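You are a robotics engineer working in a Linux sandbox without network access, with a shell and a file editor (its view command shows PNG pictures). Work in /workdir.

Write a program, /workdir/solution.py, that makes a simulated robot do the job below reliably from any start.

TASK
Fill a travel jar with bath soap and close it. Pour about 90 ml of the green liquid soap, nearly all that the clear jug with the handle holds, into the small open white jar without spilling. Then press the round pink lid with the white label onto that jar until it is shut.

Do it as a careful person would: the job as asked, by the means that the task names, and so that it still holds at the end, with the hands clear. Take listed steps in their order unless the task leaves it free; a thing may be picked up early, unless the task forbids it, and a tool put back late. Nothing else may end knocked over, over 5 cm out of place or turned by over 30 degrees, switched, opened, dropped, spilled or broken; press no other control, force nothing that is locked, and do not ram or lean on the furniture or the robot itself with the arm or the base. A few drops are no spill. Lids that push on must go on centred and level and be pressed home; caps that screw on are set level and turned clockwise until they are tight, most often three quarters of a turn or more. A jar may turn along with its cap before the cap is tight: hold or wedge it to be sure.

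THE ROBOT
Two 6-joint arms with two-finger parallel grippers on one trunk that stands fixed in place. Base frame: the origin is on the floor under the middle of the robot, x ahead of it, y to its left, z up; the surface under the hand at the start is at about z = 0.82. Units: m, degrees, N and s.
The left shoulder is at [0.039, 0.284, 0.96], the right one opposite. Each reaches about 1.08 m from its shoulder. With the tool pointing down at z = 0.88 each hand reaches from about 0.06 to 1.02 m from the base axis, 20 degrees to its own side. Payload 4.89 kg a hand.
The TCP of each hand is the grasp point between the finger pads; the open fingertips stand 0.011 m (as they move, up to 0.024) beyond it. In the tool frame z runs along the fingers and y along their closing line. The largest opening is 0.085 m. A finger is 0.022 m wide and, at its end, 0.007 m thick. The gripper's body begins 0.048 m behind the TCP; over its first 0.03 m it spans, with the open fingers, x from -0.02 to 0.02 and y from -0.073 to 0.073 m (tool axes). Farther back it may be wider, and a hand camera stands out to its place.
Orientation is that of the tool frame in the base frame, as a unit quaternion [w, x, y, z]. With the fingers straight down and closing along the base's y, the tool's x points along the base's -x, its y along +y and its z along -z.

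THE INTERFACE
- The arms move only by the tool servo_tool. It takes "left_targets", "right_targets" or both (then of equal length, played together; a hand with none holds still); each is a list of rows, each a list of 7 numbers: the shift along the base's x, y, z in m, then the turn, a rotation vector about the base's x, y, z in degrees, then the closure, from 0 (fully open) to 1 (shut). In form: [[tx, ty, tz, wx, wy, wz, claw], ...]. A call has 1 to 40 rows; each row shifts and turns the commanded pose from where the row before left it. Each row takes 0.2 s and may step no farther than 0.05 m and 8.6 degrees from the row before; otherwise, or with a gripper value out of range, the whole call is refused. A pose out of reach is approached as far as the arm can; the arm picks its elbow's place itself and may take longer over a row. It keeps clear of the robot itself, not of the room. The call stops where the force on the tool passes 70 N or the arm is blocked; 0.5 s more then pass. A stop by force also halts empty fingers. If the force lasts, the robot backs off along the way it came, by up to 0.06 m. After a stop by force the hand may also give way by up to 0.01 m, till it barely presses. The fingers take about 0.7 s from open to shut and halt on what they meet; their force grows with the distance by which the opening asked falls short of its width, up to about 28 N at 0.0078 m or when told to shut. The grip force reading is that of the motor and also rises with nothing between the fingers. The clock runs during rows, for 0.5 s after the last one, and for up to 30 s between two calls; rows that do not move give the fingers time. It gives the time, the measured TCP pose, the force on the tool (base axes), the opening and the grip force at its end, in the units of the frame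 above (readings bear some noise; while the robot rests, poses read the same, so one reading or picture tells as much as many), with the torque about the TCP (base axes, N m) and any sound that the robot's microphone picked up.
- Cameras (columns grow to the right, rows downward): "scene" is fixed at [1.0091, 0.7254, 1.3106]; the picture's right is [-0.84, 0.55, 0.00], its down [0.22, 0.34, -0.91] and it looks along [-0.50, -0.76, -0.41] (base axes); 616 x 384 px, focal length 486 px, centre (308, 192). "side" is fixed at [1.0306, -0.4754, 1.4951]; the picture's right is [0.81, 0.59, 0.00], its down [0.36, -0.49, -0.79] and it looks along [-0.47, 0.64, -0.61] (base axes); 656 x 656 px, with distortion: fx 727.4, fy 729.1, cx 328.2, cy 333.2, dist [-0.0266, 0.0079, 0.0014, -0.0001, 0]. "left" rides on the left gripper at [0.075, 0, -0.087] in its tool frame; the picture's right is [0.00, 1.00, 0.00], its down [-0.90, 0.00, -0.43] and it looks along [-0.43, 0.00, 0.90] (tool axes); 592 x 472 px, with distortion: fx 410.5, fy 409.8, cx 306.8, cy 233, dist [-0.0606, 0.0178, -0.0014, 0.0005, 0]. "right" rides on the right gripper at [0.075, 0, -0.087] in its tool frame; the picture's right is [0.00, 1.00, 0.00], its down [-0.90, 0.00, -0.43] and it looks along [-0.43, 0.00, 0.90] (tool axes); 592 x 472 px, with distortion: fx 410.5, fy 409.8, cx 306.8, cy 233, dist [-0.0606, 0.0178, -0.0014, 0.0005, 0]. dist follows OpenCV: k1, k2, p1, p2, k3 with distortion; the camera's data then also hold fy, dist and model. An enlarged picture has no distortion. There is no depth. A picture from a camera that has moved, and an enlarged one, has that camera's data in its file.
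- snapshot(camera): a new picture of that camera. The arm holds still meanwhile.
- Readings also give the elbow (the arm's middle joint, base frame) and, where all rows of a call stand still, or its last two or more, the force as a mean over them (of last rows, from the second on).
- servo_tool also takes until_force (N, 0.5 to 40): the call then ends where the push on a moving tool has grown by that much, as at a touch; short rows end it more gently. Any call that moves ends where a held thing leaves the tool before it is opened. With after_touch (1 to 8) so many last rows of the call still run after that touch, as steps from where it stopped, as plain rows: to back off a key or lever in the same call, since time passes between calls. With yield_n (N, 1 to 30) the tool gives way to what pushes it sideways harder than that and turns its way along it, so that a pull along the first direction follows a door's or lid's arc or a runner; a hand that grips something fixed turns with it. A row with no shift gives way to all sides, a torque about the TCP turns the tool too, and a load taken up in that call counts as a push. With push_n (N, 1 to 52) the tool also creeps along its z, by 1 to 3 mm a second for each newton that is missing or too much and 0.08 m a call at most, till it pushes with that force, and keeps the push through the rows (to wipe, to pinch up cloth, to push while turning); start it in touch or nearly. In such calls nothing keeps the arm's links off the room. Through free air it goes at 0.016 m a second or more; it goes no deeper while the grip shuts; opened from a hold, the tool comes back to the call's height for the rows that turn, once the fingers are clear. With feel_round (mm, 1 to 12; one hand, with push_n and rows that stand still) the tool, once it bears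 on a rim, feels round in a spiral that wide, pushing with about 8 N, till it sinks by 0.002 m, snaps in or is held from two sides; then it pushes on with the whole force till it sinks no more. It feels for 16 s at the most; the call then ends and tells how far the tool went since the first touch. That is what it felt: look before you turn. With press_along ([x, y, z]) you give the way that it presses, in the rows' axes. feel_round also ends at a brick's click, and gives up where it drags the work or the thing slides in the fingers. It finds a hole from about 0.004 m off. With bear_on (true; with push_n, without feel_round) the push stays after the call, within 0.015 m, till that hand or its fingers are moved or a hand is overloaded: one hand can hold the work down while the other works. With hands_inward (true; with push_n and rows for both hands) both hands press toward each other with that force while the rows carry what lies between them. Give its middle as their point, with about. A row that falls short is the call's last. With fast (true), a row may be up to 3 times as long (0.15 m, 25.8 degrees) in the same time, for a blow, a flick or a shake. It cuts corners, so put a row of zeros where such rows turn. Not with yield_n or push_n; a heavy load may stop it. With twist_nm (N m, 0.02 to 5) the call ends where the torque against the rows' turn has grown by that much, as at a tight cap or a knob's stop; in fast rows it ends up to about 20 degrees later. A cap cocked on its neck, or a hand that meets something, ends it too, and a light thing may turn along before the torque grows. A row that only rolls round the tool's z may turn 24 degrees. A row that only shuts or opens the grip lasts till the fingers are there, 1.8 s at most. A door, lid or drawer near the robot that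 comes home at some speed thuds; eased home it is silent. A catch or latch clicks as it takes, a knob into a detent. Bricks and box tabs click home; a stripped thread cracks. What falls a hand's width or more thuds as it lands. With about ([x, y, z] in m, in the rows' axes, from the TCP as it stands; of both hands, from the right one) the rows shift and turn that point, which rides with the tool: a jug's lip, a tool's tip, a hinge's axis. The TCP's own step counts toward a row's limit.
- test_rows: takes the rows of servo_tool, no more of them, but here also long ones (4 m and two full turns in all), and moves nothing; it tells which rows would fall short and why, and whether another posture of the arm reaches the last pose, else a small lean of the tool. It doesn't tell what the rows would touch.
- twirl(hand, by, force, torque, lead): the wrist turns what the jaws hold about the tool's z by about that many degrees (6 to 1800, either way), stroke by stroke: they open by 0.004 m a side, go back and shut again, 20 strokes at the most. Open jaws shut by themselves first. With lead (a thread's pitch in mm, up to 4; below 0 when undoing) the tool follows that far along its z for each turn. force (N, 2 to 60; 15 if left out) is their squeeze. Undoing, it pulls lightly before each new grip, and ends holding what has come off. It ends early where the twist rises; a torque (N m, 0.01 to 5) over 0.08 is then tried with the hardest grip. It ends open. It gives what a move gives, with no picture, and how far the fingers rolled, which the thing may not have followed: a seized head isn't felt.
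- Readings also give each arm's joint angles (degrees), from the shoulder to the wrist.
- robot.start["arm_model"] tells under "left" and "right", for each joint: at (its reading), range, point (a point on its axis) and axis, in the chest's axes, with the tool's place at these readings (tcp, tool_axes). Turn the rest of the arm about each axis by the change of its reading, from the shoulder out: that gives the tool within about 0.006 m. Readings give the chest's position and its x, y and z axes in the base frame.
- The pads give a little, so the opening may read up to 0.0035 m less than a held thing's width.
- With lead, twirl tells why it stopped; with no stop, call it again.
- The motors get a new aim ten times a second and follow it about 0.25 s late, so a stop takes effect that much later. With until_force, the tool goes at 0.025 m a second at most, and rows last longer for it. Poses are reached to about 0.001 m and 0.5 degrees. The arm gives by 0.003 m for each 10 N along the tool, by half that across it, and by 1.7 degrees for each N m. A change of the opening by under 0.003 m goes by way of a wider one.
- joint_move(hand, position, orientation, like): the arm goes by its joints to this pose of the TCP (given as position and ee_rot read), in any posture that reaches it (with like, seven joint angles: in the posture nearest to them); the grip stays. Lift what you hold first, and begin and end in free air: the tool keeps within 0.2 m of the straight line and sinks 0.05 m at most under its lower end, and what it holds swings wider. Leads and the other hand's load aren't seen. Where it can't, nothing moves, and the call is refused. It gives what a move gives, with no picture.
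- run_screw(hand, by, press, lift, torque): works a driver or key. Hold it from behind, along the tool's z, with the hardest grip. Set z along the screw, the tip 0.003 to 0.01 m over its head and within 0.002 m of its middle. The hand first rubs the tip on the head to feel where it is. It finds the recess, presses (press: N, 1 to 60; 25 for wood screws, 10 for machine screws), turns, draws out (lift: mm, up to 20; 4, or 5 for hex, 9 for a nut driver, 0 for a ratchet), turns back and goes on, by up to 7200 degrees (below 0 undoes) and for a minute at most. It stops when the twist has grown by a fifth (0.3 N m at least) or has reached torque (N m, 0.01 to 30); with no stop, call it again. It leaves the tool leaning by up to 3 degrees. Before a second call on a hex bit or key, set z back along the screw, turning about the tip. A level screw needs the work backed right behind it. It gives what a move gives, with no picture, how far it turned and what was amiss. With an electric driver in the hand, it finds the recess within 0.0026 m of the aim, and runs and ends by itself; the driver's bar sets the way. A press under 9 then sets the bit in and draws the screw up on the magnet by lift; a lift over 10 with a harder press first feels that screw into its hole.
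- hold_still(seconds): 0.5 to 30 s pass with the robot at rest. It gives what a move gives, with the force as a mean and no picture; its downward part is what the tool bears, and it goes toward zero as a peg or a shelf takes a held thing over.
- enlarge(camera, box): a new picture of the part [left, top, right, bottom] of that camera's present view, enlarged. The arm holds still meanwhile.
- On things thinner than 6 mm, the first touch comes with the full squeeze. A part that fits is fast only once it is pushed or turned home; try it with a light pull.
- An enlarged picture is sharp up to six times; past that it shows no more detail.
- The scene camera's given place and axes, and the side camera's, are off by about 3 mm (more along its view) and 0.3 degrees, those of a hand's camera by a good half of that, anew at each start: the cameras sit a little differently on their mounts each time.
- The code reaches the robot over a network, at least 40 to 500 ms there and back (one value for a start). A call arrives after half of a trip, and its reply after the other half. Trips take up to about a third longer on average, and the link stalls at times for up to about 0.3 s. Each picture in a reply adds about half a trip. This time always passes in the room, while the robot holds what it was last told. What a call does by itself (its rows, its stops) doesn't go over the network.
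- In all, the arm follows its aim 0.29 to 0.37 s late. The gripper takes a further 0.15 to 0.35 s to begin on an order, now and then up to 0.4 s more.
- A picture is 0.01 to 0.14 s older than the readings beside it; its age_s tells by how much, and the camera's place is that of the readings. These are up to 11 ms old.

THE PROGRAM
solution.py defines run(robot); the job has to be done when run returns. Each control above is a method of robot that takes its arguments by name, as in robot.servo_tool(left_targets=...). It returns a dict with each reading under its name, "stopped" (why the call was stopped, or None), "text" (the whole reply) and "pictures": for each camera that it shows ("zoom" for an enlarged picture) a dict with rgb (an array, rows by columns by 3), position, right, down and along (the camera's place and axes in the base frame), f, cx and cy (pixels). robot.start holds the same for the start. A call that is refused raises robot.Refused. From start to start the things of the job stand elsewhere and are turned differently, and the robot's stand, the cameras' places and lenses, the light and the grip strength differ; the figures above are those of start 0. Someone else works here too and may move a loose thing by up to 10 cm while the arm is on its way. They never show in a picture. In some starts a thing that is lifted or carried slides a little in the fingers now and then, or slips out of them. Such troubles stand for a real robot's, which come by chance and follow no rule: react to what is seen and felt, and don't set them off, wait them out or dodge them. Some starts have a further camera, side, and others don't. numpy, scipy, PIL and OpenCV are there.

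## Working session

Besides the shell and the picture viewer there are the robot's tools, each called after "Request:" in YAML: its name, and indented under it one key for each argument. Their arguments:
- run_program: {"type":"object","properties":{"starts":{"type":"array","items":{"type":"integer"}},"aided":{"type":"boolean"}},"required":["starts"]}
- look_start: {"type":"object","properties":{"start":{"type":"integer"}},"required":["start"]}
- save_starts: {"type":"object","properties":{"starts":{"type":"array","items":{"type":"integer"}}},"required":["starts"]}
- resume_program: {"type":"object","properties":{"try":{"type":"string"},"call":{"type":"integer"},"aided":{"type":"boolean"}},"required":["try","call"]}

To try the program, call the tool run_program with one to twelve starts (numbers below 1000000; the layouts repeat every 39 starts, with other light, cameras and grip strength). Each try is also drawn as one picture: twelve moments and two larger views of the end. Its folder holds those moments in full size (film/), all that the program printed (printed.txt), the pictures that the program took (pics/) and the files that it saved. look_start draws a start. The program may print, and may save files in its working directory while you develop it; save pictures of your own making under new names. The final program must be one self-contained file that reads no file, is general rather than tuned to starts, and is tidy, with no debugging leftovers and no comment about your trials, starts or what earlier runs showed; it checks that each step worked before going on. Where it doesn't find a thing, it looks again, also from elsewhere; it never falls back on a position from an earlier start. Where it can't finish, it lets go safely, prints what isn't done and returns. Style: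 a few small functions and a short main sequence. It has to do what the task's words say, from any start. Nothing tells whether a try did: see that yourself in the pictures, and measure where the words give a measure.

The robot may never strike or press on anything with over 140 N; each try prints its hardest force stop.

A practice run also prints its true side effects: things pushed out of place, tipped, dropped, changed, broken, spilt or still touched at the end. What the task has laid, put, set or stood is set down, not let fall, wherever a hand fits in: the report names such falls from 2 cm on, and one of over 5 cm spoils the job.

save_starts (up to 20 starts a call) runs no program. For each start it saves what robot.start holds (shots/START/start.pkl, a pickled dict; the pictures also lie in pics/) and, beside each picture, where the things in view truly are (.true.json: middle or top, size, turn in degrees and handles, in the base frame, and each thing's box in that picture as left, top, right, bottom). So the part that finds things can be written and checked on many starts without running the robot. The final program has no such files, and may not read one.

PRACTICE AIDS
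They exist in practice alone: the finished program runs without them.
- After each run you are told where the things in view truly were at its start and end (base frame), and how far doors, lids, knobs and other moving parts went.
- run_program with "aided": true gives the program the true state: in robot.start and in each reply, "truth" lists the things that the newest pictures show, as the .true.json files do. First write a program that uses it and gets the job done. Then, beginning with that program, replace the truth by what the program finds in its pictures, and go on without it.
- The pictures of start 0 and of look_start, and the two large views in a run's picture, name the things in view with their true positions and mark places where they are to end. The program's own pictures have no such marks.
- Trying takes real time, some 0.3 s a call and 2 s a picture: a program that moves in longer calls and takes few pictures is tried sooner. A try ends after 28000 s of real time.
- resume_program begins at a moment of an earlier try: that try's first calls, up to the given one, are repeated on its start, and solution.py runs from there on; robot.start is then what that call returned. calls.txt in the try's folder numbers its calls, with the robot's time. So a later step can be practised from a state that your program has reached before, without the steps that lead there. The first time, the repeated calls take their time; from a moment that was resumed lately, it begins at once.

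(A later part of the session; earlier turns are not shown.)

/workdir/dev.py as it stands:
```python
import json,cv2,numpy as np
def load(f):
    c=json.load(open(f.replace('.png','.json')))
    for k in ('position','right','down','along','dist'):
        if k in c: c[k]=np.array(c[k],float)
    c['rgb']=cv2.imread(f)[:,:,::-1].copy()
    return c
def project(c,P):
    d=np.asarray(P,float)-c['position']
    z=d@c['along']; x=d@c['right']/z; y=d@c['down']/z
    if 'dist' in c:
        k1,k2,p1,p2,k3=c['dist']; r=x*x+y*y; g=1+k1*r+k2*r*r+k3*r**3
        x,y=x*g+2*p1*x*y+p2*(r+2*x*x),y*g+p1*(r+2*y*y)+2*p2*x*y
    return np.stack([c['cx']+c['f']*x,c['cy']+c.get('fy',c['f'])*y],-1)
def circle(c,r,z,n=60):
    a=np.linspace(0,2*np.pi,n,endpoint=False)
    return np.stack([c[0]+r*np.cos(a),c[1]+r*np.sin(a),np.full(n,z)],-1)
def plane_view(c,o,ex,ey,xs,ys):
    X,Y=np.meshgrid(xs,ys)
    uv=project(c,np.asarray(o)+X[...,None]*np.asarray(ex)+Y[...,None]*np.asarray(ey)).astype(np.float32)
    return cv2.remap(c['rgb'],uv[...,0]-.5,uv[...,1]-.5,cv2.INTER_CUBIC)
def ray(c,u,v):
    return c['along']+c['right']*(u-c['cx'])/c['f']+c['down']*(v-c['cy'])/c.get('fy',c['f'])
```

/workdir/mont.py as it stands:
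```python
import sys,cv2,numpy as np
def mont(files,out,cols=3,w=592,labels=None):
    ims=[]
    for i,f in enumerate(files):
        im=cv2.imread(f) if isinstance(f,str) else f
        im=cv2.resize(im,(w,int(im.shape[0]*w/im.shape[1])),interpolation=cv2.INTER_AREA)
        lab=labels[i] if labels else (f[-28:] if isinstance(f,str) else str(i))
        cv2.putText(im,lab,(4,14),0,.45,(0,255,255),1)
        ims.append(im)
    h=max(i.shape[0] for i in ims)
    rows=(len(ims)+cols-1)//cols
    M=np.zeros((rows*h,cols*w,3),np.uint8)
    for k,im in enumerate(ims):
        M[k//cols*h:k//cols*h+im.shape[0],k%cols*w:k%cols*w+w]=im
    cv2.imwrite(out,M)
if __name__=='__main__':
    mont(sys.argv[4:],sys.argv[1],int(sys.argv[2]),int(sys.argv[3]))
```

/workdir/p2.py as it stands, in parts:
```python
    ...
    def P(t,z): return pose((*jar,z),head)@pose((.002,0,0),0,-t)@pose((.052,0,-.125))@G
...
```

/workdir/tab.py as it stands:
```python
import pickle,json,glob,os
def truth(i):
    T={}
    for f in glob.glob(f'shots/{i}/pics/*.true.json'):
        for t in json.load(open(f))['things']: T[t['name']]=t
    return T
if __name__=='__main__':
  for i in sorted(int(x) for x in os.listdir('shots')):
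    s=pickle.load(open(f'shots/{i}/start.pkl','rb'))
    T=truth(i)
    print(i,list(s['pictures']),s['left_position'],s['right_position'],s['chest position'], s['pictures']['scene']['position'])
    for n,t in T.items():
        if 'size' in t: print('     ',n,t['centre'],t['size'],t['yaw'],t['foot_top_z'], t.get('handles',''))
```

```bash
cd /workdir; grep WEIGH runs/005_start9/printed.txt; tail -52 runs/005_start9/printed.txt | head -36| cut -c1-330; ls runs/005_start9/pics/*.png | wc -l;  python mont.py pics/m1.png 6 320 runs/005_start9/pics/*zoom.png runs/005_start9/pics/1*right.png
```

```text
WEIGH none [0.02, -0.05, -0.02]
WEIGH full [-1.83, -1.84, -1.86]
WEIGH 77 [-1.54, -1.43, -1.52]
WEIGH 80 [-1.37]
WEIGH 86 [-1.05, -1.06, -1.05]
WEIGH 90 [-0.85]
WEIGH 93 [-0.82]
WEIGH 96 [-0.81]
WEIGH 104 [-0.76, -0.82, -0.78]
WEIGH none [0.06, -0.03, 0.02]
     err [0.0772 0.1071 9.8   ] [ 0.03 -0.33 -0.04]
  t 779.2 left [0.5687 0.2422 0.9098] w 0.0468 F [0.3, -0.1, 0.2] [0.08, 0.04, -0.1] Tq [0.0, -0.02, 0.02] ff 0.0 [8.8, 11.1, 0.0, 130.4, 170.7, 98.6, 14.9] []
  t 780.5 left [0.5328 0.2362 0.9702] w 0.0468 F [-0.7, -0.1, 0.2]  Tq [-0.01, -0.02, -0.01] ff 0.0 [10.5, -0.4, 0.0, 130.9, 159.5, 99.4, 16.5] []
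     err [-0.932  -0.8487 -0.0211] [ 0.01 -0.14  0.01]
WEIGH none [0.06, -0.03, 0.02]
  t 877.2 left [0.4934 0.3414 1.0508] w 0.0468 F [0.2, 0.0, 0.5]  Tq [-0.02, -0.01, 0.02] ff 0.0 [-21.1, -13.8, 0.0, 118.4, 104.1, 66.8, -91.6] []
     err [ 0.6809  0.3352 -0.2241] [ 0.32 -0.03 -0.43]
  t 881.3 right [ 0.6505 -0.1305  0.951 ] w 0.0849 F [0.2, 0.2, 0.6]  Tq [0.01, 0.01, 0.0] ff 0.1 [14.3, 25.5, 0.0, 87.0, 112.2, 89.9, 14.4] []
     err [ 0.5 -0.5  1. ] [ 0.    0.34 -0.11]
  t 883.5 right [ 0.6499 -0.1299  0.8449] w 0.0849 F [0.0, 0.2, -0.2]  Tq [-0.01, 0.03, -0.02] ff 0.1 [14.5, 32.3, 0.0, 94.2, 126.9, 90.1, 14.4] []
     err [-0.1  0.1 -0.1] [ 0.   -0.34  0.  ]
STOP stopped in row 11 (right hand): the force on the tool changed by as much as was asked; the commanded pose now lies on the row's line, as far along as the tool got
  t 886.4 right [ 0.6499 -0.1295  0.8309] w 0.0849 F [0.0, 0.5, 1.0]  Tq [-0.04, 0.02, 0.01] ff 0.6 [14.5, 33.4, 0.0, 94.8, 128.6, 90.1, 14.5] ["stopped in row 11 (right hand): the force on the tool changed by as much as was asked; the commanded pose now lies on the row's line, as far along as the tool got"]
     err [-0.1  0.5 10.9] [ 0.   -0.34  0.  ]
  t 887.5 right [ 0.6496 -0.1299  0.8397] w 0.0849 F [-0.1, 0.1, 0.3]  Tq [-0.01, 0.0, 0.04] ff 0.1 [14.5, 32.7, 0.0, 94.5, 127.6, 90.1, 14.5] []
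     err [-0.3 -0.4 -0.2] [0. 0. 0.]
  t 890.0 right [ 0.65   -0.1297  0.84  ] w 0.0718 F [-0.1, 0.6, -0.1] [-0.1, 0.0, 0.29] Tq [0.02, 0.02, -0.02] ff 27.0 [14.5, 32.8, 0.0, 94.1, 127.0, 90.0, 14.5] []
  t 891.8 right [ 0.6502 -0.1297  0.9596] w 0.0718 F [-0.1, 0.0, -0.6]  Tq [-0.02, 0.04, -0.02] ff 26.6 [14.4, 24.9, 0.0, 86.6, 111.6, 90.0, 14.4] []
     err [ 0.2  0.  -0.4] [0. 0. 0.]
{'name': 'lid', 'centre': [0.65, -0.13, 0.945], 'size': [0.072, 0.072, 0.01], 'yaw': 0.0, 'tilt': 0, 'foot_top_z': [0.94, 0.949]}
  t 894.6 right [0.5751 0.1151 0.9496] w 0.0718 F [-0.5, -0.5, -0.9]  Tq [0.0, -0.01, -0.02] ff 27.0 [35.7, 36.7, 0.0, 69.5, 106.2, 90.1, 35.7] []
     err [-0.1 -0.2 -0.4] [ 0.   -0.11  0.  ]
  t 896.3 right [0.5754 0.1152 0.8956] w 0.0718 F [0.6, -0.8, 0.4]  Tq [0.0, -0.02, -0.02] ff 26.5 [35.7, 39.3, 0.0, 73.5, 112.8, 90.0, 35.7] []
     err [ 0.2 -0.1  0.6] [ 0.   -0.11  0.  ]
{'name': 'lid', 'centre': [0.575, 0.115, 0.881], 'size': [0.072, 0.072, 0.01], 'yaw': 0.0, 'tilt': 0, 'foot_top_z': [0.876, 0.885]}
STOP stopped in row 11 (right hand): the force on the tool changed by as much as was asked; the commanded pose now lies on the row's line, as far along as the tool got
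  t 900.0 right [0.5748 0.1159 0.889 ] w 0.0718 F [-0.2, -0.7, 1.1]  Tq [-0.02, -0.02, 0.01] ff 27.3 [35.8, 39.7, 0.0, 73.8, 113.5, 90.1, 35.8] ["stopped in row 11 (right hand): the force on the tool changed by as much as was asked; the commanded pose now lies on the row's line, as far along as the tool got"]
     err [-0.6  0.7 18.4] [-0.11 -0.   -0.  ]
{'name': 'lid', 'centre': [0.575, 0.116, 0.874], 'size': [0.072, 0.072, 0.01], 'yaw': 0.0, 'tilt': 0, 'foot_top_z': [0.869, 0.879]}
  t 904.4 right [0.5748 0.1152 0.8836] w 0.0718 F [0.0, -0.4, 0.0] [-0.92, -0.29, 8.55] Tq [-0.02, -0.02, -0.01] ff 26.6 [35.7, 39.9, 0.0, 74.2, 114.1, 89.9, 35.7] ['heard: snap']
{'name': 'lid', 'centre': [0.575, 0.115, 0.868], 'size': [0.072, 0.072, 0.01], 'yaw': 0.0, 'tilt': 0, 'foot_top_z': [0.863, 0.873]}
  t 908.6 right [0.5749 0.1156 0.8834] w 0.0718 F [-3.3, -2.1, 20.1] [-3.39, -3.03, 18.27] Tq [-0.21, 0.07, -0.02] ff 26.6 [35.8, 40.0, 0.0, 74.1, 114.2, 90.1, 35.8] []
{'name': 'lid', 'centre': [0.575, 0.116, 0.868], 'size': [0.072, 0.072, 0.01], 'yaw': 0.0, 'tilt': 0, 'foot_top_z': [0.863, 0.873]}
  t 913.0 right [0.5754 0.1157 0.8832] w 0.0718 F [-3.7, -2.9, 35.2] [-4.32, -3.39, 33.84] Tq [-0.22, 0.07, -0.03] ff 26.9 [35.8, 40.0, 0.0, 74.4, 114.8, 90.1, 35.8] []
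{'name': 'lid', 'centre': [0.576, 0.116, 0.868], 'size': [0.072, 0.072, 0.01], 'yaw': 0.0, 'tilt': 0, 'foot_top_z': [0.863, 0.873]}
  t 916.3 right [0.5759 0.1164 0.883 ] w 0.0848 F [-0.1, 0.5, -1.3] [0.13, 0.33, -0.64] Tq [0.02, -0.02, 0.01] ff 0.1 [35.8, 40.0, 0.0, 74.4, 114.8, 90.1, 35.9] []
31
```

View /workdir/pics/m1.png

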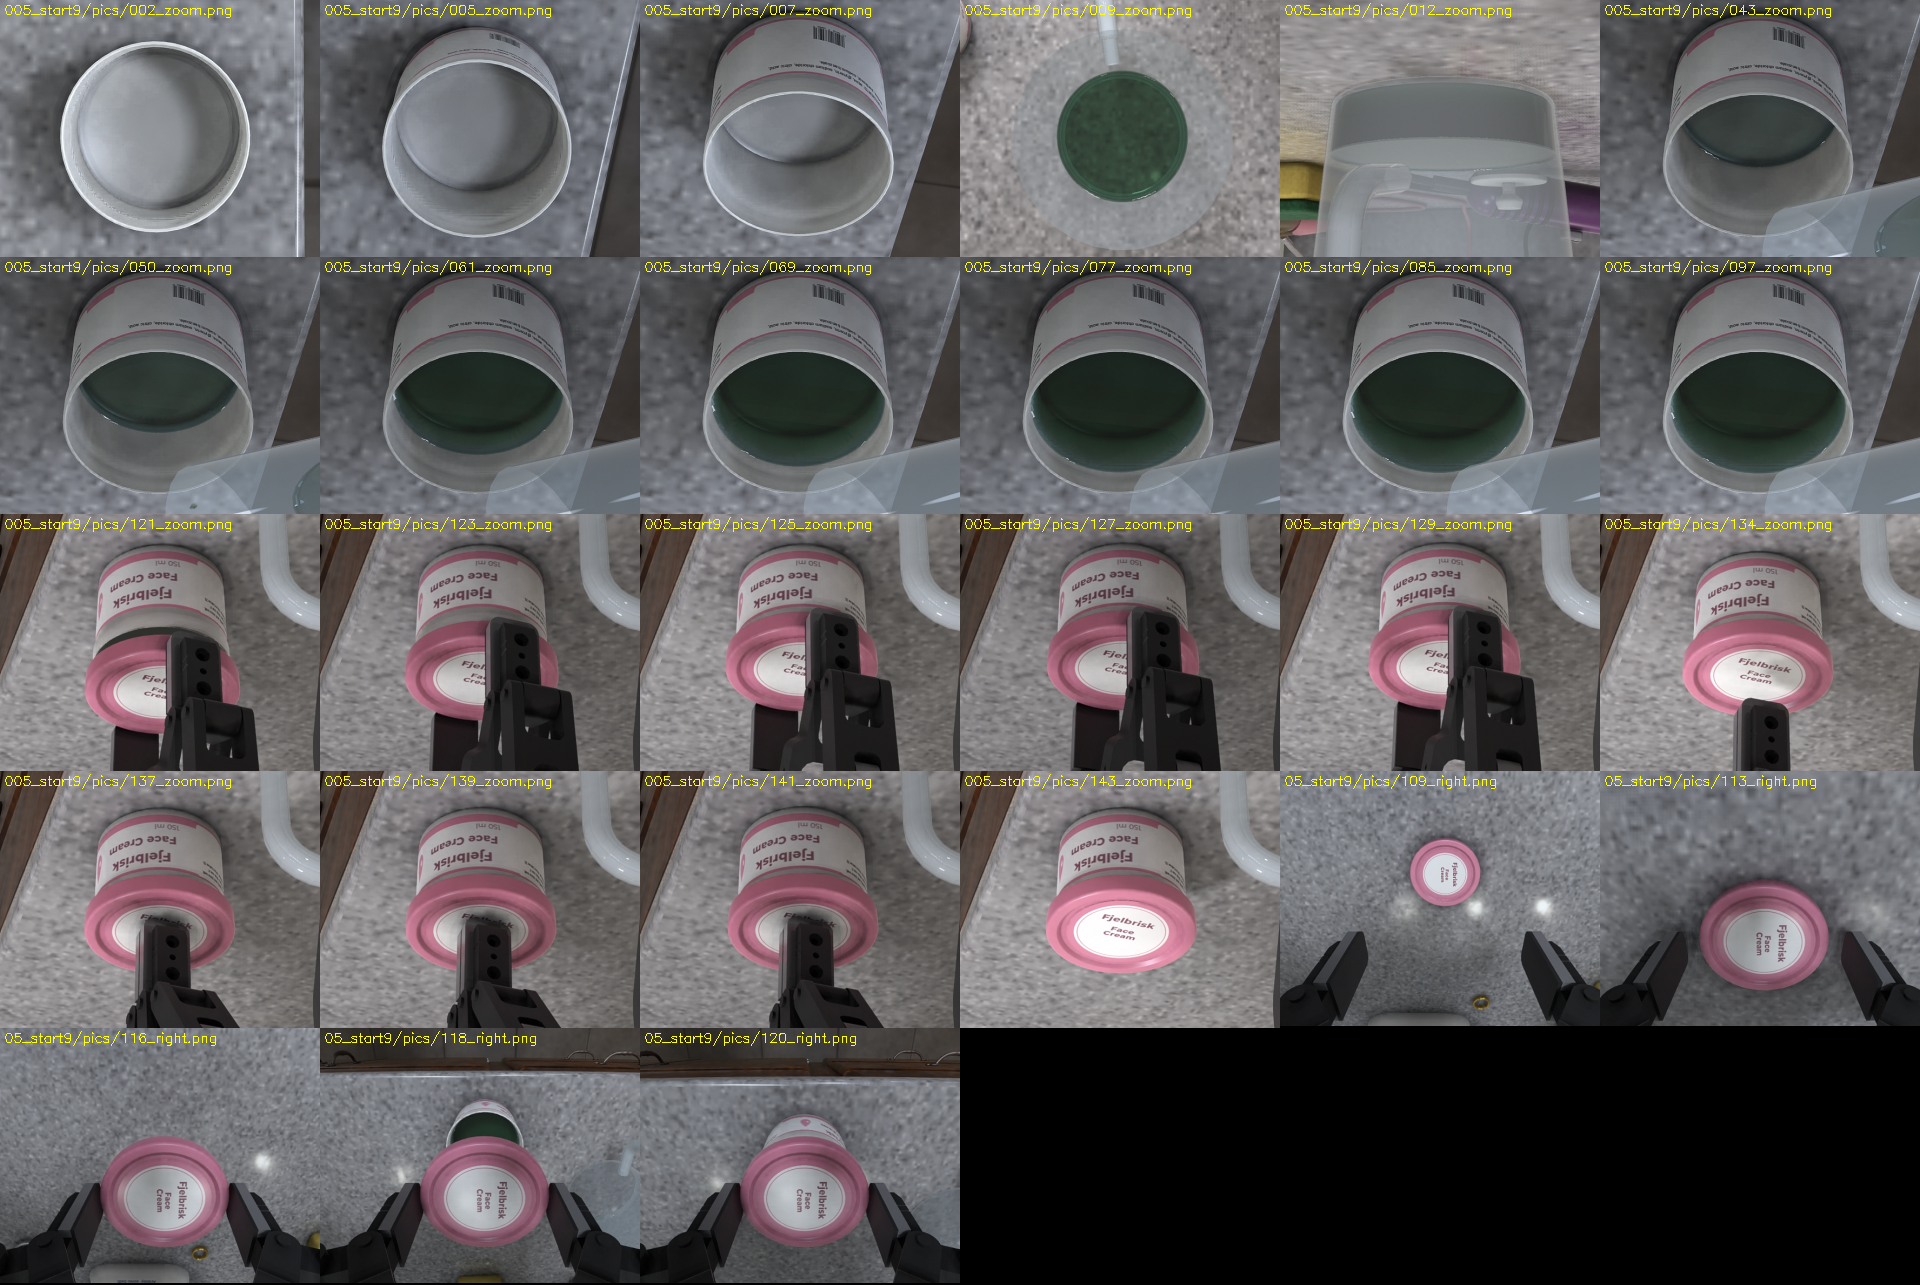

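```bash
cd /workdir; cat > t3.py <<'E'
from dev import *
from scipy.optimize import minimize
from scipy.ndimage import map_coordinates, gaussian_filter
def S(c,g,P):
    uv=project(c,P); return map_coordinates(g,[uv[...,1]-.5,uv[...,0]-.5],order=1)
R='runs/005_start9/pics/'
zs_=[]
for f in ('002','005','007','043','050','061','069','077','085','097'):
    c=load(R+f'{f}_zoom.png'); im=c['rgb'].astype(float)
    g=gaussian_filter(im.mean(2),1)
    def cost(p): return -np.mean(2*S(c,g,circle(p,p[2],.869,120))-S(c,g,circle(p,p[2]+.001,.869,120))-S(c,g,circle(p,p[2]-.001,.869,120)))
    best=min(((cost((.575+a,.115+b,r)),.575+a,.115+b,r) for a in np.arange(-.003,.003,.0005) for b in np.arange(-.003,.003,.0005) for r in (.0315,)))
    p=minimize(lambda p:cost(best[1:]+p/1000),np.zeros(3),method='Nelder-Mead',options=dict(initial_simplex=np.vstack([np.zeros(3),np.eye(3)*.3]))).x/1000+best[1:]
    zs=np.arange(.868,.825,-.0001)
    a=np.radians(100+np.linspace(-25,25,30))
    gr=np.log(im[...,1]+5)-np.log(im[...,0]+5)
    pr=np.array([np.median(S(c,gr,np.stack([p[0]+.0305*np.cos(a),p[1]+.0305*np.sin(a),z+0*a],-1))) for z in zs])
    z=zs[np.argmax(pr>pr[10:40].mean()+.1)]
    print(f,p.round(5),z.round(4),pr[::15].round(2)); zs_.append(z)
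w=(1.843-np.array([1.497,1.37,1.053,.85,.82,.81,.787]))/9.81*1000
print(w,np.polyfit(np.array(zs_[3:])*1000-820,w,1,w=np.sqrt([3,1,3,1,1,1,3])))
c=load(R+'009_zoom.png'); im=c['rgb'].astype(float); m=(im[...,1]>1.15*im[...,0]).astype(np.uint8)
cn=max(cv2.findContours(m,0,1)[0],key=cv2.contourArea)[:,0]+.5
d=np.array([ray(c,u,v) for u,v in cn]); P=c['position']+d*((.841-c['position'][2])/d[:,2])[:,None]
ce=P.mean(0); print(ce,np.linalg.norm(P-ce,axis=1).mean(), np.array([.632,.251])-.019*np.array([np.cos(np.radians(188)),np.sin(np.radians(188))]))
c=load(R+'012_zoom.png'); im=cv2.resize(np.clip((c['rgb']-60.)*2.5,0,255).astype(np.uint8),None,fx=1.6,fy=1.6)
for z,r,col in ((.82,.044,(255,0,0)),(.823,.042,(255,255,0)),(.841,.043,(0,0,255))):
    for u,v in project(c,circle(ce,r,z))*1.6: cv2.circle(im,(int(u),int(v)),1,col,-1)
c=load(R+'009_zoom.png')
im2=cv2.resize(np.clip((c['rgb']-60.)*2.,0,255).astype(np.uint8),None,fx=1.6,fy=1.6)
cv2.imwrite('pics/m1.png',np.hstack([im,im2])[:,:,::-1])
E
python t3.py
```

```text
002 [0.57548 0.11554 0.03141] 0.868 [0.02 0.02 0.02 0.02 0.02 0.02 0.02 0.02 0.02 0.02 0.02 0.02 0.02 0.02
 0.02 0.02 0.02 0.02 0.02 0.02 0.02 0.02 0.02 0.02 0.02 0.01 0.02 0.02
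 0.03]
005 [0.57594 0.1159  0.03143] 0.868 [0.02 0.02 0.02 0.03 0.02 0.02 0.02 0.02 0.03 0.02 0.03 0.03 0.03 0.02
 0.02 0.02 0.02 0.02 0.02 0.02 0.02 0.02 0.02 0.01 0.02 0.03 0.03 0.04
 0.03]
007 [0.57601 0.11565 0.03145] 0.868 [0.02 0.02 0.02 0.02 0.02 0.02 0.02 0.02 0.02 0.02 0.02 0.02 0.02 0.02
 0.02 0.02 0.02 0.02 0.02 0.02 0.02 0.02 0.02 0.02 0.03 0.03 0.03 0.02
 0.02]
043 [0.57587 0.11572 0.03149] 0.833 [0.01 0.02 0.02 0.02 0.02 0.02 0.02 0.02 0.01 0.01 0.02 0.02 0.02 0.01
 0.01 0.01 0.01 0.01 0.01 0.01 0.01 0.01 0.01 0.07 0.15 0.14 0.14 0.12
 0.11]
050 [0.57585 0.11576 0.03149] 0.838 [0.02 0.02 0.02 0.02 0.02 0.02 0.02 0.01 0.01 0.02 0.01 0.02 0.02 0.02
 0.01 0.02 0.02 0.02 0.02 0.01 0.12 0.21 0.19 0.15 0.11 0.14 0.18 0.19
 0.18]
061 [0.5759  0.11571 0.0315 ] 0.8501 [0.02 0.02 0.02 0.02 0.02 0.02 0.01 0.01 0.02 0.02 0.02 0.02 0.15 0.21
 0.21 0.21 0.25 0.27 0.28 0.26 0.2  0.19 0.24 0.3  0.32 0.3  0.25 0.25
 0.26]
069 [0.5759  0.1157  0.03149] 0.8563 [0.02 0.02 0.02 0.02 0.02 0.01 0.02 0.01 0.17 0.2  0.2  0.22 0.24 0.26
 0.28 0.29 0.3  0.3  0.23 0.17 0.19 0.25 0.31 0.31 0.24 0.24 0.24 0.24
 0.24]
077 [0.57589 0.1157  0.03148] 0.8593 [0.02 0.02 0.02 0.02 0.02 0.02 0.17 0.21 0.21 0.22 0.24 0.26 0.28 0.3
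 0.3  0.32 0.31 0.25 0.17 0.17 0.23 0.3  0.31 0.24 0.23 0.23 0.23 0.23
 0.25]
085 [0.5759  0.11571 0.03149] 0.8595 [0.02 0.02 0.02 0.02 0.02 0.02 0.2  0.21 0.21 0.22 0.24 0.26 0.28 0.29
 0.31 0.32 0.3  0.24 0.17 0.17 0.23 0.29 0.3  0.22 0.23 0.23 0.23 0.23
 0.25]
097 [0.57586 0.11574 0.03148] 0.8598 [0.02 0.02 0.02 0.02 0.02 0.03 0.23 0.2  0.21 0.22 0.24 0.27 0.28 0.29
 0.3  0.31 0.3  0.23 0.16 0.17 0.24 0.29 0.29 0.23 0.23 0.23 0.23 0.23
 0.25]
[ 35.27013252  48.21610601  80.53007136 101.22324159 104.28134557
 105.30071356 107.64525994] [2.6937936  0.06672322]
[0.65516204 0.25465578 0.841     ] 0.043148805442245274 [0.65081509 0.25364429]
```

View /workdir/pics/m1.png

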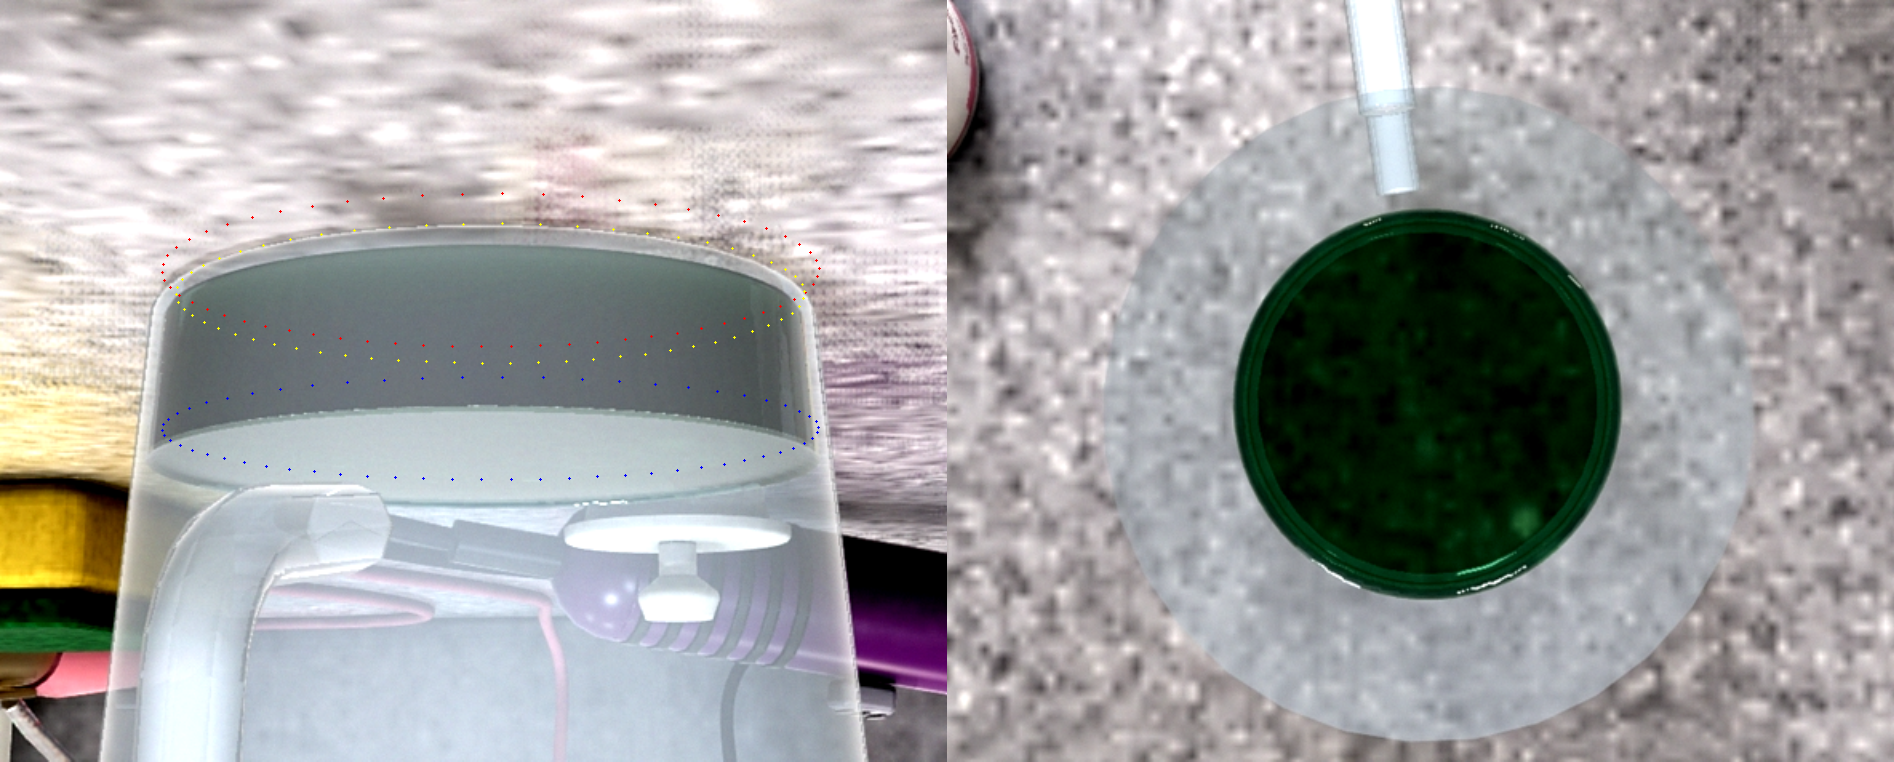

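```bash
cd /workdir; cat > t4.py <<'E'
from dev import *
import pickle
print({(tuple(s['arm_model']['left']['point'][0]),tuple(s['arm_model']['right']['point'][0]),s['pictures']['left']['rgb'].shape,s['pictures']['left']['f'],s['pictures']['left'].get('model'),s['pictures']['side'].get('model'),s['pictures']['scene'].get('model')) for s in (pickle.load(open(f'shots/{i}/start.pkl','rb')) for i in range(27))})
for i in range(0,27,3):
    s=pickle.load(open(f'shots/{i}/start.pkl','rb'))
    print([( (s['pictures'][h]['position']-s[h+'_position']).round(4), s['pictures'][h]['along']) for h in('left','right')], s['pictures']['left']['dist'],s['pictures']['left']['cx'],s['pictures']['left']['cy'])
def tri(obs):
    A=np.zeros((3,3));b=np.zeros(3)
    for f,u,v,off in obs:
        c=load(f); d=ray(c,u,v); d/=np.linalg.norm(d); M=np.eye(3)-np.outer(d,d); A+=M; b+=M@(c['position']-off)
    return np.linalg.solve(A,b).round(3)
S=lambda i:f'shots/{i}/pics/000_scene.png'
print('towel bar mount rel lid',tri([(S(2),930-616,30,(.75,-.18,0)),(S(9),1160-616,470-384,(.65,-.13,0)),(S(8),138,411-384,(.75,-.13,0))]))
print('towel corner',tri([(S(2),943-616,177,(.75,-.18,0)),(S(15),1098-616,955-768,(.7,-.18,0)),(S(8),178,548-384,(.75,-.13,0))]))
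print('counter corner',tri([(S(2),923-616,186,(.75,-.18,0)),(S(9),1148-616,628-384,(.65,-.13,0)),(S(8),152,564-384,(.75,-.13,0))]))
print('back corner',tri([(S(3),1597-1232,118,(.7,-.13,0)),(S(9),939-616,563-384,(.65,-.13,0)),(S(2),622-616,147,(.75,-.18,0))]))
E
python t4.py
```

```text
{((0.06, 0.42, 0.0), (0.06, -0.42, 0.0), (472, 592, 3), 410.5, 'radial', 'radial', None)}
[(array([-0.0736, -0.0003,  0.0883]), array([ 4.314e-01,  3.000e-04, -9.022e-01])), (array([-0.0754,  0.0005,  0.087 ]), array([ 4.315e-01,  7.000e-04, -9.021e-01]))] [-0.0606  0.0178 -0.0014  0.0005  0.    ] 306.8 233.0
[(array([-0.0743,  0.001 ,  0.0879]), array([ 0.43  ,  0.0012, -0.9028])), (array([-0.0757, -0.0004,  0.0873]), array([ 0.4303,  0.0014, -0.9026]))] [-0.0606  0.0178 -0.0014  0.0005  0.    ] 306.8 233.0
[(array([-0.0748, -0.0011,  0.0882]), array([ 4.303e-01, -7.000e-04, -9.027e-01])), (array([-0.0751,  0.0008,  0.087 ]), array([ 4.304e-01, -9.000e-04, -9.026e-01]))] [-0.0606  0.0178 -0.0014  0.0005  0.    ] 306.8 233.0
[(array([-0.0743,  0.0013,  0.0881]), array([ 4.309e-01, -9.000e-04, -9.023e-01])), (array([-0.0755, -0.0001,  0.0872]), array([ 4.309e-01, -7.000e-04, -9.024e-01]))] [-0.0606  0.0178 -0.0014  0.0005  0.    ] 306.8 233.0
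[(array([-0.0768,  0.0001,  0.0883]), array([ 0.429 ,  0.0011, -0.9033])), (array([-0.0745, -0.0005,  0.0871]), array([ 0.4291,  0.0014, -0.9033]))] [-0.0606  0.0178 -0.0014  0.0005  0.    ] 306.8 233.0
[(array([-0.0759, -0.0013,  0.0884]), array([ 0.4298,  0.0011, -0.9029])), (array([-0.0746,  0.0005,  0.087 ]), array([ 0.4296,  0.0016, -0.9031]))] [-0.0606  0.0178 -0.0014  0.0005  0.    ] 306.8 233.0
[(array([-0.074 , -0.0007,  0.0881]), array([ 0.4305, -0.0023, -0.9026])), (array([-0.0755,  0.0004,  0.0872]), array([ 0.4302, -0.0019, -0.9027]))] [-0.0606  0.0178 -0.0014  0.0005  0.    ] 306.8 233.0
[(array([-0.0743,  0.0012,  0.0882]), array([ 4.312e-01, -2.000e-04, -9.023e-01])), (array([-0.0754, -0.0002,  0.0872]), array([ 4.312e-01, -1.000e-04, -9.022e-01]))] [-0.0606  0.0178 -0.0014  0.0005  0.    ] 306.8 233.0
[(array([-0.0746, -0.0008,  0.0881]), array([ 4.304e-01, -2.000e-04, -9.027e-01])), (array([-0.0754,  0.0004,  0.087 ]), array([ 0.4303, -0.    , -0.9027]))] [-0.0606  0.0178 -0.0014  0.0005  0.    ] 306.8 233.0
towel bar mount rel lid [-0.142 -0.528  1.218]
towel corner [-0.179 -0.46   0.874]
counter corner [-0.131 -0.528  0.825]
back corner [ 0.674 -0.629  0.911]
```

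```bash
cd /workdir; mkdir -p src; cat > src/a_motion.py <<'E'
"""Pour 90 ml of soap from the jug into the jar, put the jug back and press the lid onto the jar.

A hand's pose is (x, y, z, yaw, lean). In the hand's own frame z points from the fingers up to the
wrist and x to the camera's side; yaw is the bearing of that side, and lean tips the wrist towards it.
"""
import itertools
from collections import namedtuple

import cv2
import numpy as np
from scipy import ndimage, optimize
from scipy.spatial.transform import Rotation

COUNTER = 0.82
UP = np.array([0.0, 0.0, 1.0])

# The robot.
CAMERA, CAMERA_LEAN = np.array([0.075, 0.0, 0.087]), 25.5
SHOULDER = np.array([0.06, 0.42, 0.96])
UPPER_ARM, FOREARM, WRIST_ASIDE, WRIST_AHEAD, TOOL = 0.425, 0.392, 0.134, 0.1, 0.242

# The things. Points of the jug are given from the middle of its foot, with x towards the handle.
JUG_HEIGHT, JUG_FOOT_R, JUG_RIM_R = 0.125, 0.0435, 0.052
LIP, BELLY, HANDLE = np.array([[-JUG_RIM_R, 0, JUG_HEIGHT], [0, 0, 0.06], [0.083, 0, 0.088]])
SOAP_R, SOAP_HEIGHT = 0.0431, 0.021
JAR_R, JAR_INNER_R, JAR_HEIGHT = 0.0314, 0.0305, 0.049
LID_R, LID_HEIGHT = 0.036, 0.0095

CARRY_TILT, READY_TILT, FLOW_TILT, LAST_TILT = 35, 55, 72, 98


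class Trouble(Exception):
    """A step did not work out."""


# ---------------------------------------------------------------- poses and moves

def turn(yaw, lean=0.0):
    return Rotation.from_euler("ZY", [yaw, lean], degrees=True).as_matrix()


def point_of(pose, local):
    """Where a point that rides with the pose is in the room."""
    return pose[:3] + np.asarray(local) @ turn(*pose[3:]).T


def pose_with(local, place, yaw, lean):
    """The pose that brings a point riding with it to a place in the room."""
    return np.array([*(place - turn(yaw, lean) @ local), yaw, lean])


def raised(pose, height):
    return pose + [0, 0, height, 0, 0]


def backed_off(pose, distance):
    return np.array([*point_of(pose, distance * UP), *pose[3:]])


def view_pose(target, distance, bearing, slant):
    """The pose whose camera sees the target from that way, above the fingers in the picture."""
    return pose_with(CAMERA, target + distance * turn(bearing, slant) @ UP, bearing, slant - CAMERA_LEAN + 7.5)


class Hand:
    def __init__(self, robot, name):
        self.robot, self.name, self.side = robot, name, 1 if name == "left" else -1
        self.shoulder = SHOULDER * [1, self.side, 1]
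        self.closure = 0.0
        self.read(robot.start)

    def read(self, reply):
        w, x, y, z = reply[self.name + "_ee_rot"]
        self.axes = axes = Rotation.from_quat([x, y, z, w]).as_matrix() * [1, -1, -1]
        angles = np.arctan2([-axes[0, 1], -axes[2, 0]], [axes[1, 1], axes[2, 2]])
        self.pose = self.unwound(np.array([*reply[self.name + "_position"], *np.degrees(angles)]))
        self.opening = reply[self.name + "_gripper_width"]
        return reply

    def swing(self, pose):
        """The bearing of the upright plane in which the arm works at this pose."""
        x, y, _ = point_of(pose, TOOL * UP) - self.shoulder
        return np.degrees(np.arctan2(y, x) + self.side * np.arcsin(min(1, WRIST_ASIDE / np.hypot(x, y))))

    def unwound(self, pose):
        """The same pose, its yaw within the one turn that the wrist has."""
        start = self.swing(pose)
        return np.array([*pose[:3], start + (pose[3] - start) % 360, pose[4]])

    def forearm_end(self, pose):
        ahead = np.cross(turn(self.swing(pose))[:, 1], turn(*pose[3:])[:, 2])
        return point_of(pose, TOOL * UP) - WRIST_AHEAD * ahead / np.linalg.norm(ahead)

    def reaches(self, *poses):
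        spans = (np.linalg.norm(self.forearm_end(pose) - self.shoulder) for pose in poses)
        return all(0.2 < span < UPPER_ARM + FOREARM - 0.01 for span in spans)

    def path(self, start, goal, about=np.zeros(3)):
        """Poses from start to goal along which the riding point 'about' goes straight."""
        ends = [np.array([*point_of(pose, about), *self.unwound(pose)[3:]]) for pose in (start, goal)]
        count = 2 + int(np.abs(ends[1] - ends[0])[3:].max() / 12)
        return [pose_with(about, step[:3], *step[3:]) for step in np.linspace(*ends, count)[1:]]

    def play(self, rows, **options):
        for first in range(0, len(rows), 40):
            reply = self.read(self.robot.servo_tool(**{self.name + "_targets": rows[first:first + 40]}, **options))
            if reply["stopped"]:
                break
        return reply

    def follow(self, poses, speed=0.2, spin=40.0, **options):
        """Go through the poses at that many m and degrees a second; gives the last reply."""
        rows, place, axes = [], self.pose[:3], self.axes
        for pose in poses:
            shift = pose[:3] - place
            twist = Rotation.from_matrix(turn(*pose[3:]) @ axes.T).as_rotvec(degrees=True)
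            count = 1 + int(5 * max(np.linalg.norm(shift) / speed, np.linalg.norm(twist) / spin))
            rows += [[*(shift / count).tolist(), *(twist / count).tolist(), self.closure]] * count
            place, axes = pose[:3], turn(*pose[3:])
        return self.play(rows, **options)

    def move(self, goal, about=np.zeros(3), **options):
        """Go to the goal through free air and make sure that the hand got there."""
        for _ in range(3):
            stopped = self.follow(self.path(self.pose, goal, about), **options)["stopped"]
            if stopped:
                raise Trouble(f"the {self.name} hand was {stopped}")
            miss = np.abs(self.pose - self.unwound(goal))
            if miss[:3].max() < 0.004 and miss[3:].max() < 2:
                return
        raise Trouble(f"the {self.name} hand does not reach {goal.round(2)}")

    def grip(self, closure):
        self.closure = closure
        self.play([[0, 0, 0, 0, 0, 0, closure]] * 2)

    def park(self):
        if self.pose[2] < COUNTER + 0.2:
            self.follow([np.array([*self.pose[:2], COUNTER + 0.2, *self.pose[3:]])])
        self.move(np.array([0.42, 0.04 + 0.42 * self.side, COUNTER + 0.3, 180, 0]))


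E
cat > src/c_plan.py <<'E'
# ---------------------------------------------------------------- planning the pour

Plan = namedtuple("Plan", "hand watcher slant heading lookout")


def jug_in_hand(slant):
    """The jug's pose in the frame of a hand that takes the handle leaning outwards by slant."""
    return pose_with(HANDLE, np.zeros(3), 0, -slant)


def handle_pose(jug, slant):
    return np.array([*point_of(jug, HANDLE), jug[3], slant])


def carry_pose(held, jug):
    """The hand's pose with the jug lifted over its place, clear of what stands on the counter."""
    return pose_with(point_of(held, BELLY), jug[:3] + 0.17 * UP, jug[3], -held[4] - CARRY_TILT)


def pour_pose(held, jar, heading, tilt):
    """The hand's pose with the lip over the jar's middle and the jug's wall clear of the rim."""
    height = np.interp(tilt, [CARRY_TILT, READY_TILT, FLOW_TILT, 86], [0.125, 0.075, 0.03, 0.018])
    return pose_with(point_of(held, LIP), jar + height * UP, heading, -held[4] - tilt)


def arm_points(hand, pose):
    """Balls that stand for the hand, the wrist and the forearm: their middles and radii."""
    end = hand.forearm_end(pose)
    on_hand = point_of(pose, [0 * UP, CAMERA, 0.08 * UP, 0.16 * UP, TOOL * UP])
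    on_arm = np.linspace(end, hand.shoulder + 0.25 * UP, 8)[:5]
    return np.vstack([on_hand, on_arm]), np.array([0.04, 0.03, 0.07, 0.05] + [0.07] * 6)


def arms_apart(hand, pose, other, other_pose):
    (a, a_radii), (b, b_radii) = arm_points(hand, pose), arm_points(other, other_pose)
    return (np.linalg.norm(a[:, None] - b, axis=2) - a_radii[:, None] - b_radii).min() > 0.04


def aim(hand, watcher, slant, jar, askew):
    """A plan to pour from the far side of the jar, watched from the side by the other hand, or None."""
    heading = 180 + hand.side * (90 + askew)
    poses = [pour_pose(jug_in_hand(slant), jar, heading, tilt) for tilt in (READY_TILT, FLOW_TILT, LAST_TILT)]
    if hand.reaches(*poses):
        for aside, distance, view_slant in itertools.product((10, 25, 40), (0.42, 0.34, 0.5), (50, 60)):
            lookout = view_pose(jar, distance, heading - hand.side * (90 - aside), view_slant)
            if watcher.reaches(lookout) and all(arms_apart(hand, pose, watcher, lookout) for pose in poses):
                return Plan(hand, watcher, slant, heading, lookout)
    return None


def plan_pour(hands, jug, jar):
    """Choose the hand, its grip and the side to pour from, so that all of the way is in reach."""
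    for askew, slant, (hand, watcher) in itertools.product((0, 15), (30, 15, 45, 0), (hands, hands[::-1])):
        held, grasp = jug_in_hand(slant), handle_pose(jug, slant)
        plan = hand.reaches(grasp, backed_off(grasp, 0.07), raised(grasp, 0.07)) and aim(hand, watcher, slant, jar, askew)
        if plan:
            carry, ready = carry_pose(held, jug), pour_pose(held, jar, plan.heading, READY_TILT)
            if hand.reaches(carry, *hand.path(carry, ready, point_of(held, BELLY))):
                return plan
    return None


E
cat > t5.py <<'E'
exec(open('src/a_motion.py').read()+open('src/c_plan.py').read())
import pickle,types,time
from tab import truth
rb=types.SimpleNamespace(start=pickle.load(open('shots/0/start.pkl','rb')))
hands=(Hand(rb,'left'),Hand(rb,'right')); print(hands[0].pose,hands[1].pose,hands[0].swing(hands[0].pose),hands[0].forearm_end(hands[0].pose),hands[1].forearm_end(hands[1].pose))
L=[]
for i in range(27):
    T=truth(i); j=T['water jug']; hd=(j['yaw']+90)%360
    jug=pose_with([.019,0,0],np.array([*j['centre'][:2],.82]),hd,0)
    jar=np.array([*T['face cream jar']['centre'][:2],.869]); t=time.time()
    L.append((jug,jar))
    p=plan_pour(hands,jug,jar)
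    print(i,jug.round(2),jar,p and (p.hand.name,p.slant,p.heading,p.lookout.round(2)),round(time.time()-t,2))
E
python t5.py
```

```text
[  0.5175   0.2151   1.2083 180.      -0.    ] [  0.6309  -0.2418   1.1169 180.      -0.    ] -8.62179786837789 [0.41863006 0.23009115 1.4503    ] [ 0.53119309 -0.24945068  1.3589    ]
0 [7.10e-01 3.00e-01 8.20e-01 3.36e+02 0.00e+00] [ 0.748 -0.034  0.869] ('left', 15, 270, array([ 5.4e-01, -7.0e-02,  1.1e+00,  1.9e+02,  3.2e+01])) 0.0
1 [ 0.62  0.21  0.82 71.    0.  ] [ 0.744 -0.05   0.869] ('left', 30, 270, array([ 5.00e-01, -9.00e-02,  1.06e+00,  1.90e+02,  4.20e+01])) 0.0
2 [ 7.10e-01 -1.00e-02  8.20e-01  1.65e+02  0.00e+00] [ 0.888 -0.263  0.869] ('right', 30, 90, array([  0.66,  -0.16,   1.06, 155.  ,  42.  ])) 0.01
3 [ 0.64  0.4   0.82 71.    0.  ] [ 0.621 -0.015  0.869] ('left', 30, 270, array([ 3.80e-01, -6.00e-02,  1.06e+00,  1.90e+02,  4.20e+01])) 0.0
4 [  0.68   0.27   0.82 179.     0.  ] [ 0.774 -0.025  0.869] ('left', 30, 270, array([ 5.30e-01, -7.00e-02,  1.06e+00,  1.90e+02,  4.20e+01])) 0.0
5 [6.20e-01 1.30e-01 8.20e-01 2.85e+02 0.00e+00] [0.788 0.013 0.869] ('left', 30, 270, array([ 5.40e-01, -3.00e-02,  1.06e+00,  1.90e+02,  4.20e+01])) 0.0
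6 [  0.67   0.26   0.82 215.     0.  ] [0.642 0.062 0.869] ('left', 30, 270, array([4.00e-01, 2.00e-02, 1.06e+00, 1.90e+02, 4.20e+01])) 0.0
7 [  0.73   0.37   0.82 157.     0.  ] [0.77  0.177 0.869] ('left', 30, 270, array([4.6e-01, 1.2e-01, 1.1e+00, 1.9e+02, 4.2e+01])) 0.0
8 [  0.73   0.28   0.82 167.     0.  ] [ 0.873 -0.228  0.869] None 0.01
9 [  0.65   0.25   0.82 188.     0.  ] [0.575 0.115 0.869] ('left', 30, 270, array([3.30e-01, 7.00e-02, 1.06e+00, 1.90e+02, 4.20e+01])) 0.0
10 [ 6.10e-01 -5.00e-02  8.20e-01  2.79e+02  0.00e+00] [ 0.739 -0.015  0.869] ('right', 30, 90, array([4.90e-01, 3.00e-02, 1.06e+00, 1.70e+02, 4.20e+01])) 0.0
11 [  0.61   0.38   0.82 152.     0.  ] [0.685 0.049 0.869] ('left', 30, 270, array([4.40e-01, 1.00e-02, 1.06e+00, 1.90e+02, 4.20e+01])) 0.0
12 [  0.72   0.18   0.82 147.     0.  ] [ 0.655 -0.056  0.869] ('left', 30, 270, array([ 4.5e-01, -9.0e-02,  1.1e+00,  1.9e+02,  3.2e+01])) 0.0
13 [6.00e-01 2.00e-01 8.20e-01 2.93e+02 0.00e+00] [0.741 0.008 0.869] ('left', 30, 270, array([ 5.00e-01, -4.00e-02,  1.06e+00,  1.90e+02,  4.20e+01])) 0.0
14 [6.3e-01 2.2e-01 8.2e-01 3.0e+02 0.0e+00] [ 0.742 -0.016  0.869] ('left', 30, 270, array([ 5.00e-01, -6.00e-02,  1.06e+00,  1.90e+02,  4.20e+01])) 0.0
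15 [6.20e-01 8.00e-02 8.20e-01 3.48e+02 0.00e+00] [0.798 0.079 0.869] None 0.02
16 [6.90e-01 1.00e-01 8.20e-01 1.11e+02 0.00e+00] [0.802 0.043 0.869] ('right', 0, 75, array([6.10e-01, 1.30e-01, 1.10e+00, 1.55e+02, 3.20e+01])) 0.02
17 [ 0.65  0.36  0.82 26.    0.  ] [0.642 0.151 0.869] ('left', 30, 270, array([4.00e-01, 1.10e-01, 1.06e+00, 1.90e+02, 4.20e+01])) 0.0
18 [  0.64   0.17   0.82 140.     0.  ] [ 0.643 -0.013  0.869] ('left', 30, 270, array([ 4.00e-01, -6.00e-02,  1.06e+00,  1.90e+02,  4.20e+01])) 0.0
19 [6.50e-01 1.80e-01 8.20e-01 1.84e+02 0.00e+00] [ 0.659 -0.005  0.869] ('left', 30, 270, array([ 4.10e-01, -5.00e-02,  1.06e+00,  1.90e+02,  4.20e+01])) 0.0
20 [6.10e-01 2.40e-01 8.20e-01 2.53e+02 0.00e+00] [ 0.693 -0.05   0.869] ('left', 30, 270, array([ 4.50e-01, -9.00e-02,  1.06e+00,  1.90e+02,  4.20e+01])) 0.0
21 [ 7.00e-01 -1.00e-02  8.20e-01  2.41e+02  0.00e+00] [0.801 0.106 0.869] ('left', 30, 270, array([5.60e-01, 6.00e-02, 1.06e+00, 1.90e+02, 4.20e+01])) 0.0
22 [6.60e-01 1.70e-01 8.20e-01 1.76e+02 0.00e+00] [0.555 0.018 0.869] ('left', 30, 270, array([ 3.5e-01, -2.0e-02,  1.1e+00,  1.9e+02,  3.2e+01])) 0.0
23 [ 0.72  0.22  0.82 90.    0.  ] [0.6   0.168 0.869] ('left', 30, 270, array([3.50e-01, 1.20e-01, 1.06e+00, 1.90e+02, 4.20e+01])) 0.0
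24 [  0.66   0.31   0.82 134.     0.  ] [ 0.795 -0.077  0.869] ('left', 15, 285, array([ 6.00e-01, -1.70e-01,  1.10e+00,  2.05e+02,  3.20e+01])) 0.01
25 [  0.64   0.16   0.82 131.     0.  ] [ 0.692 -0.073  0.869] ('left', 30, 270, array([ 4.8e-01, -1.1e-01,  1.1e+00,  1.9e+02,  3.2e+01])) 0.0
26 [ 0.57  0.15  0.82 20.    0.  ] [0.733 0.106 0.869] ('left', 30, 270, array([4.90e-01, 6.00e-02, 1.06e+00, 1.90e+02, 4.20e+01])) 0.0
```

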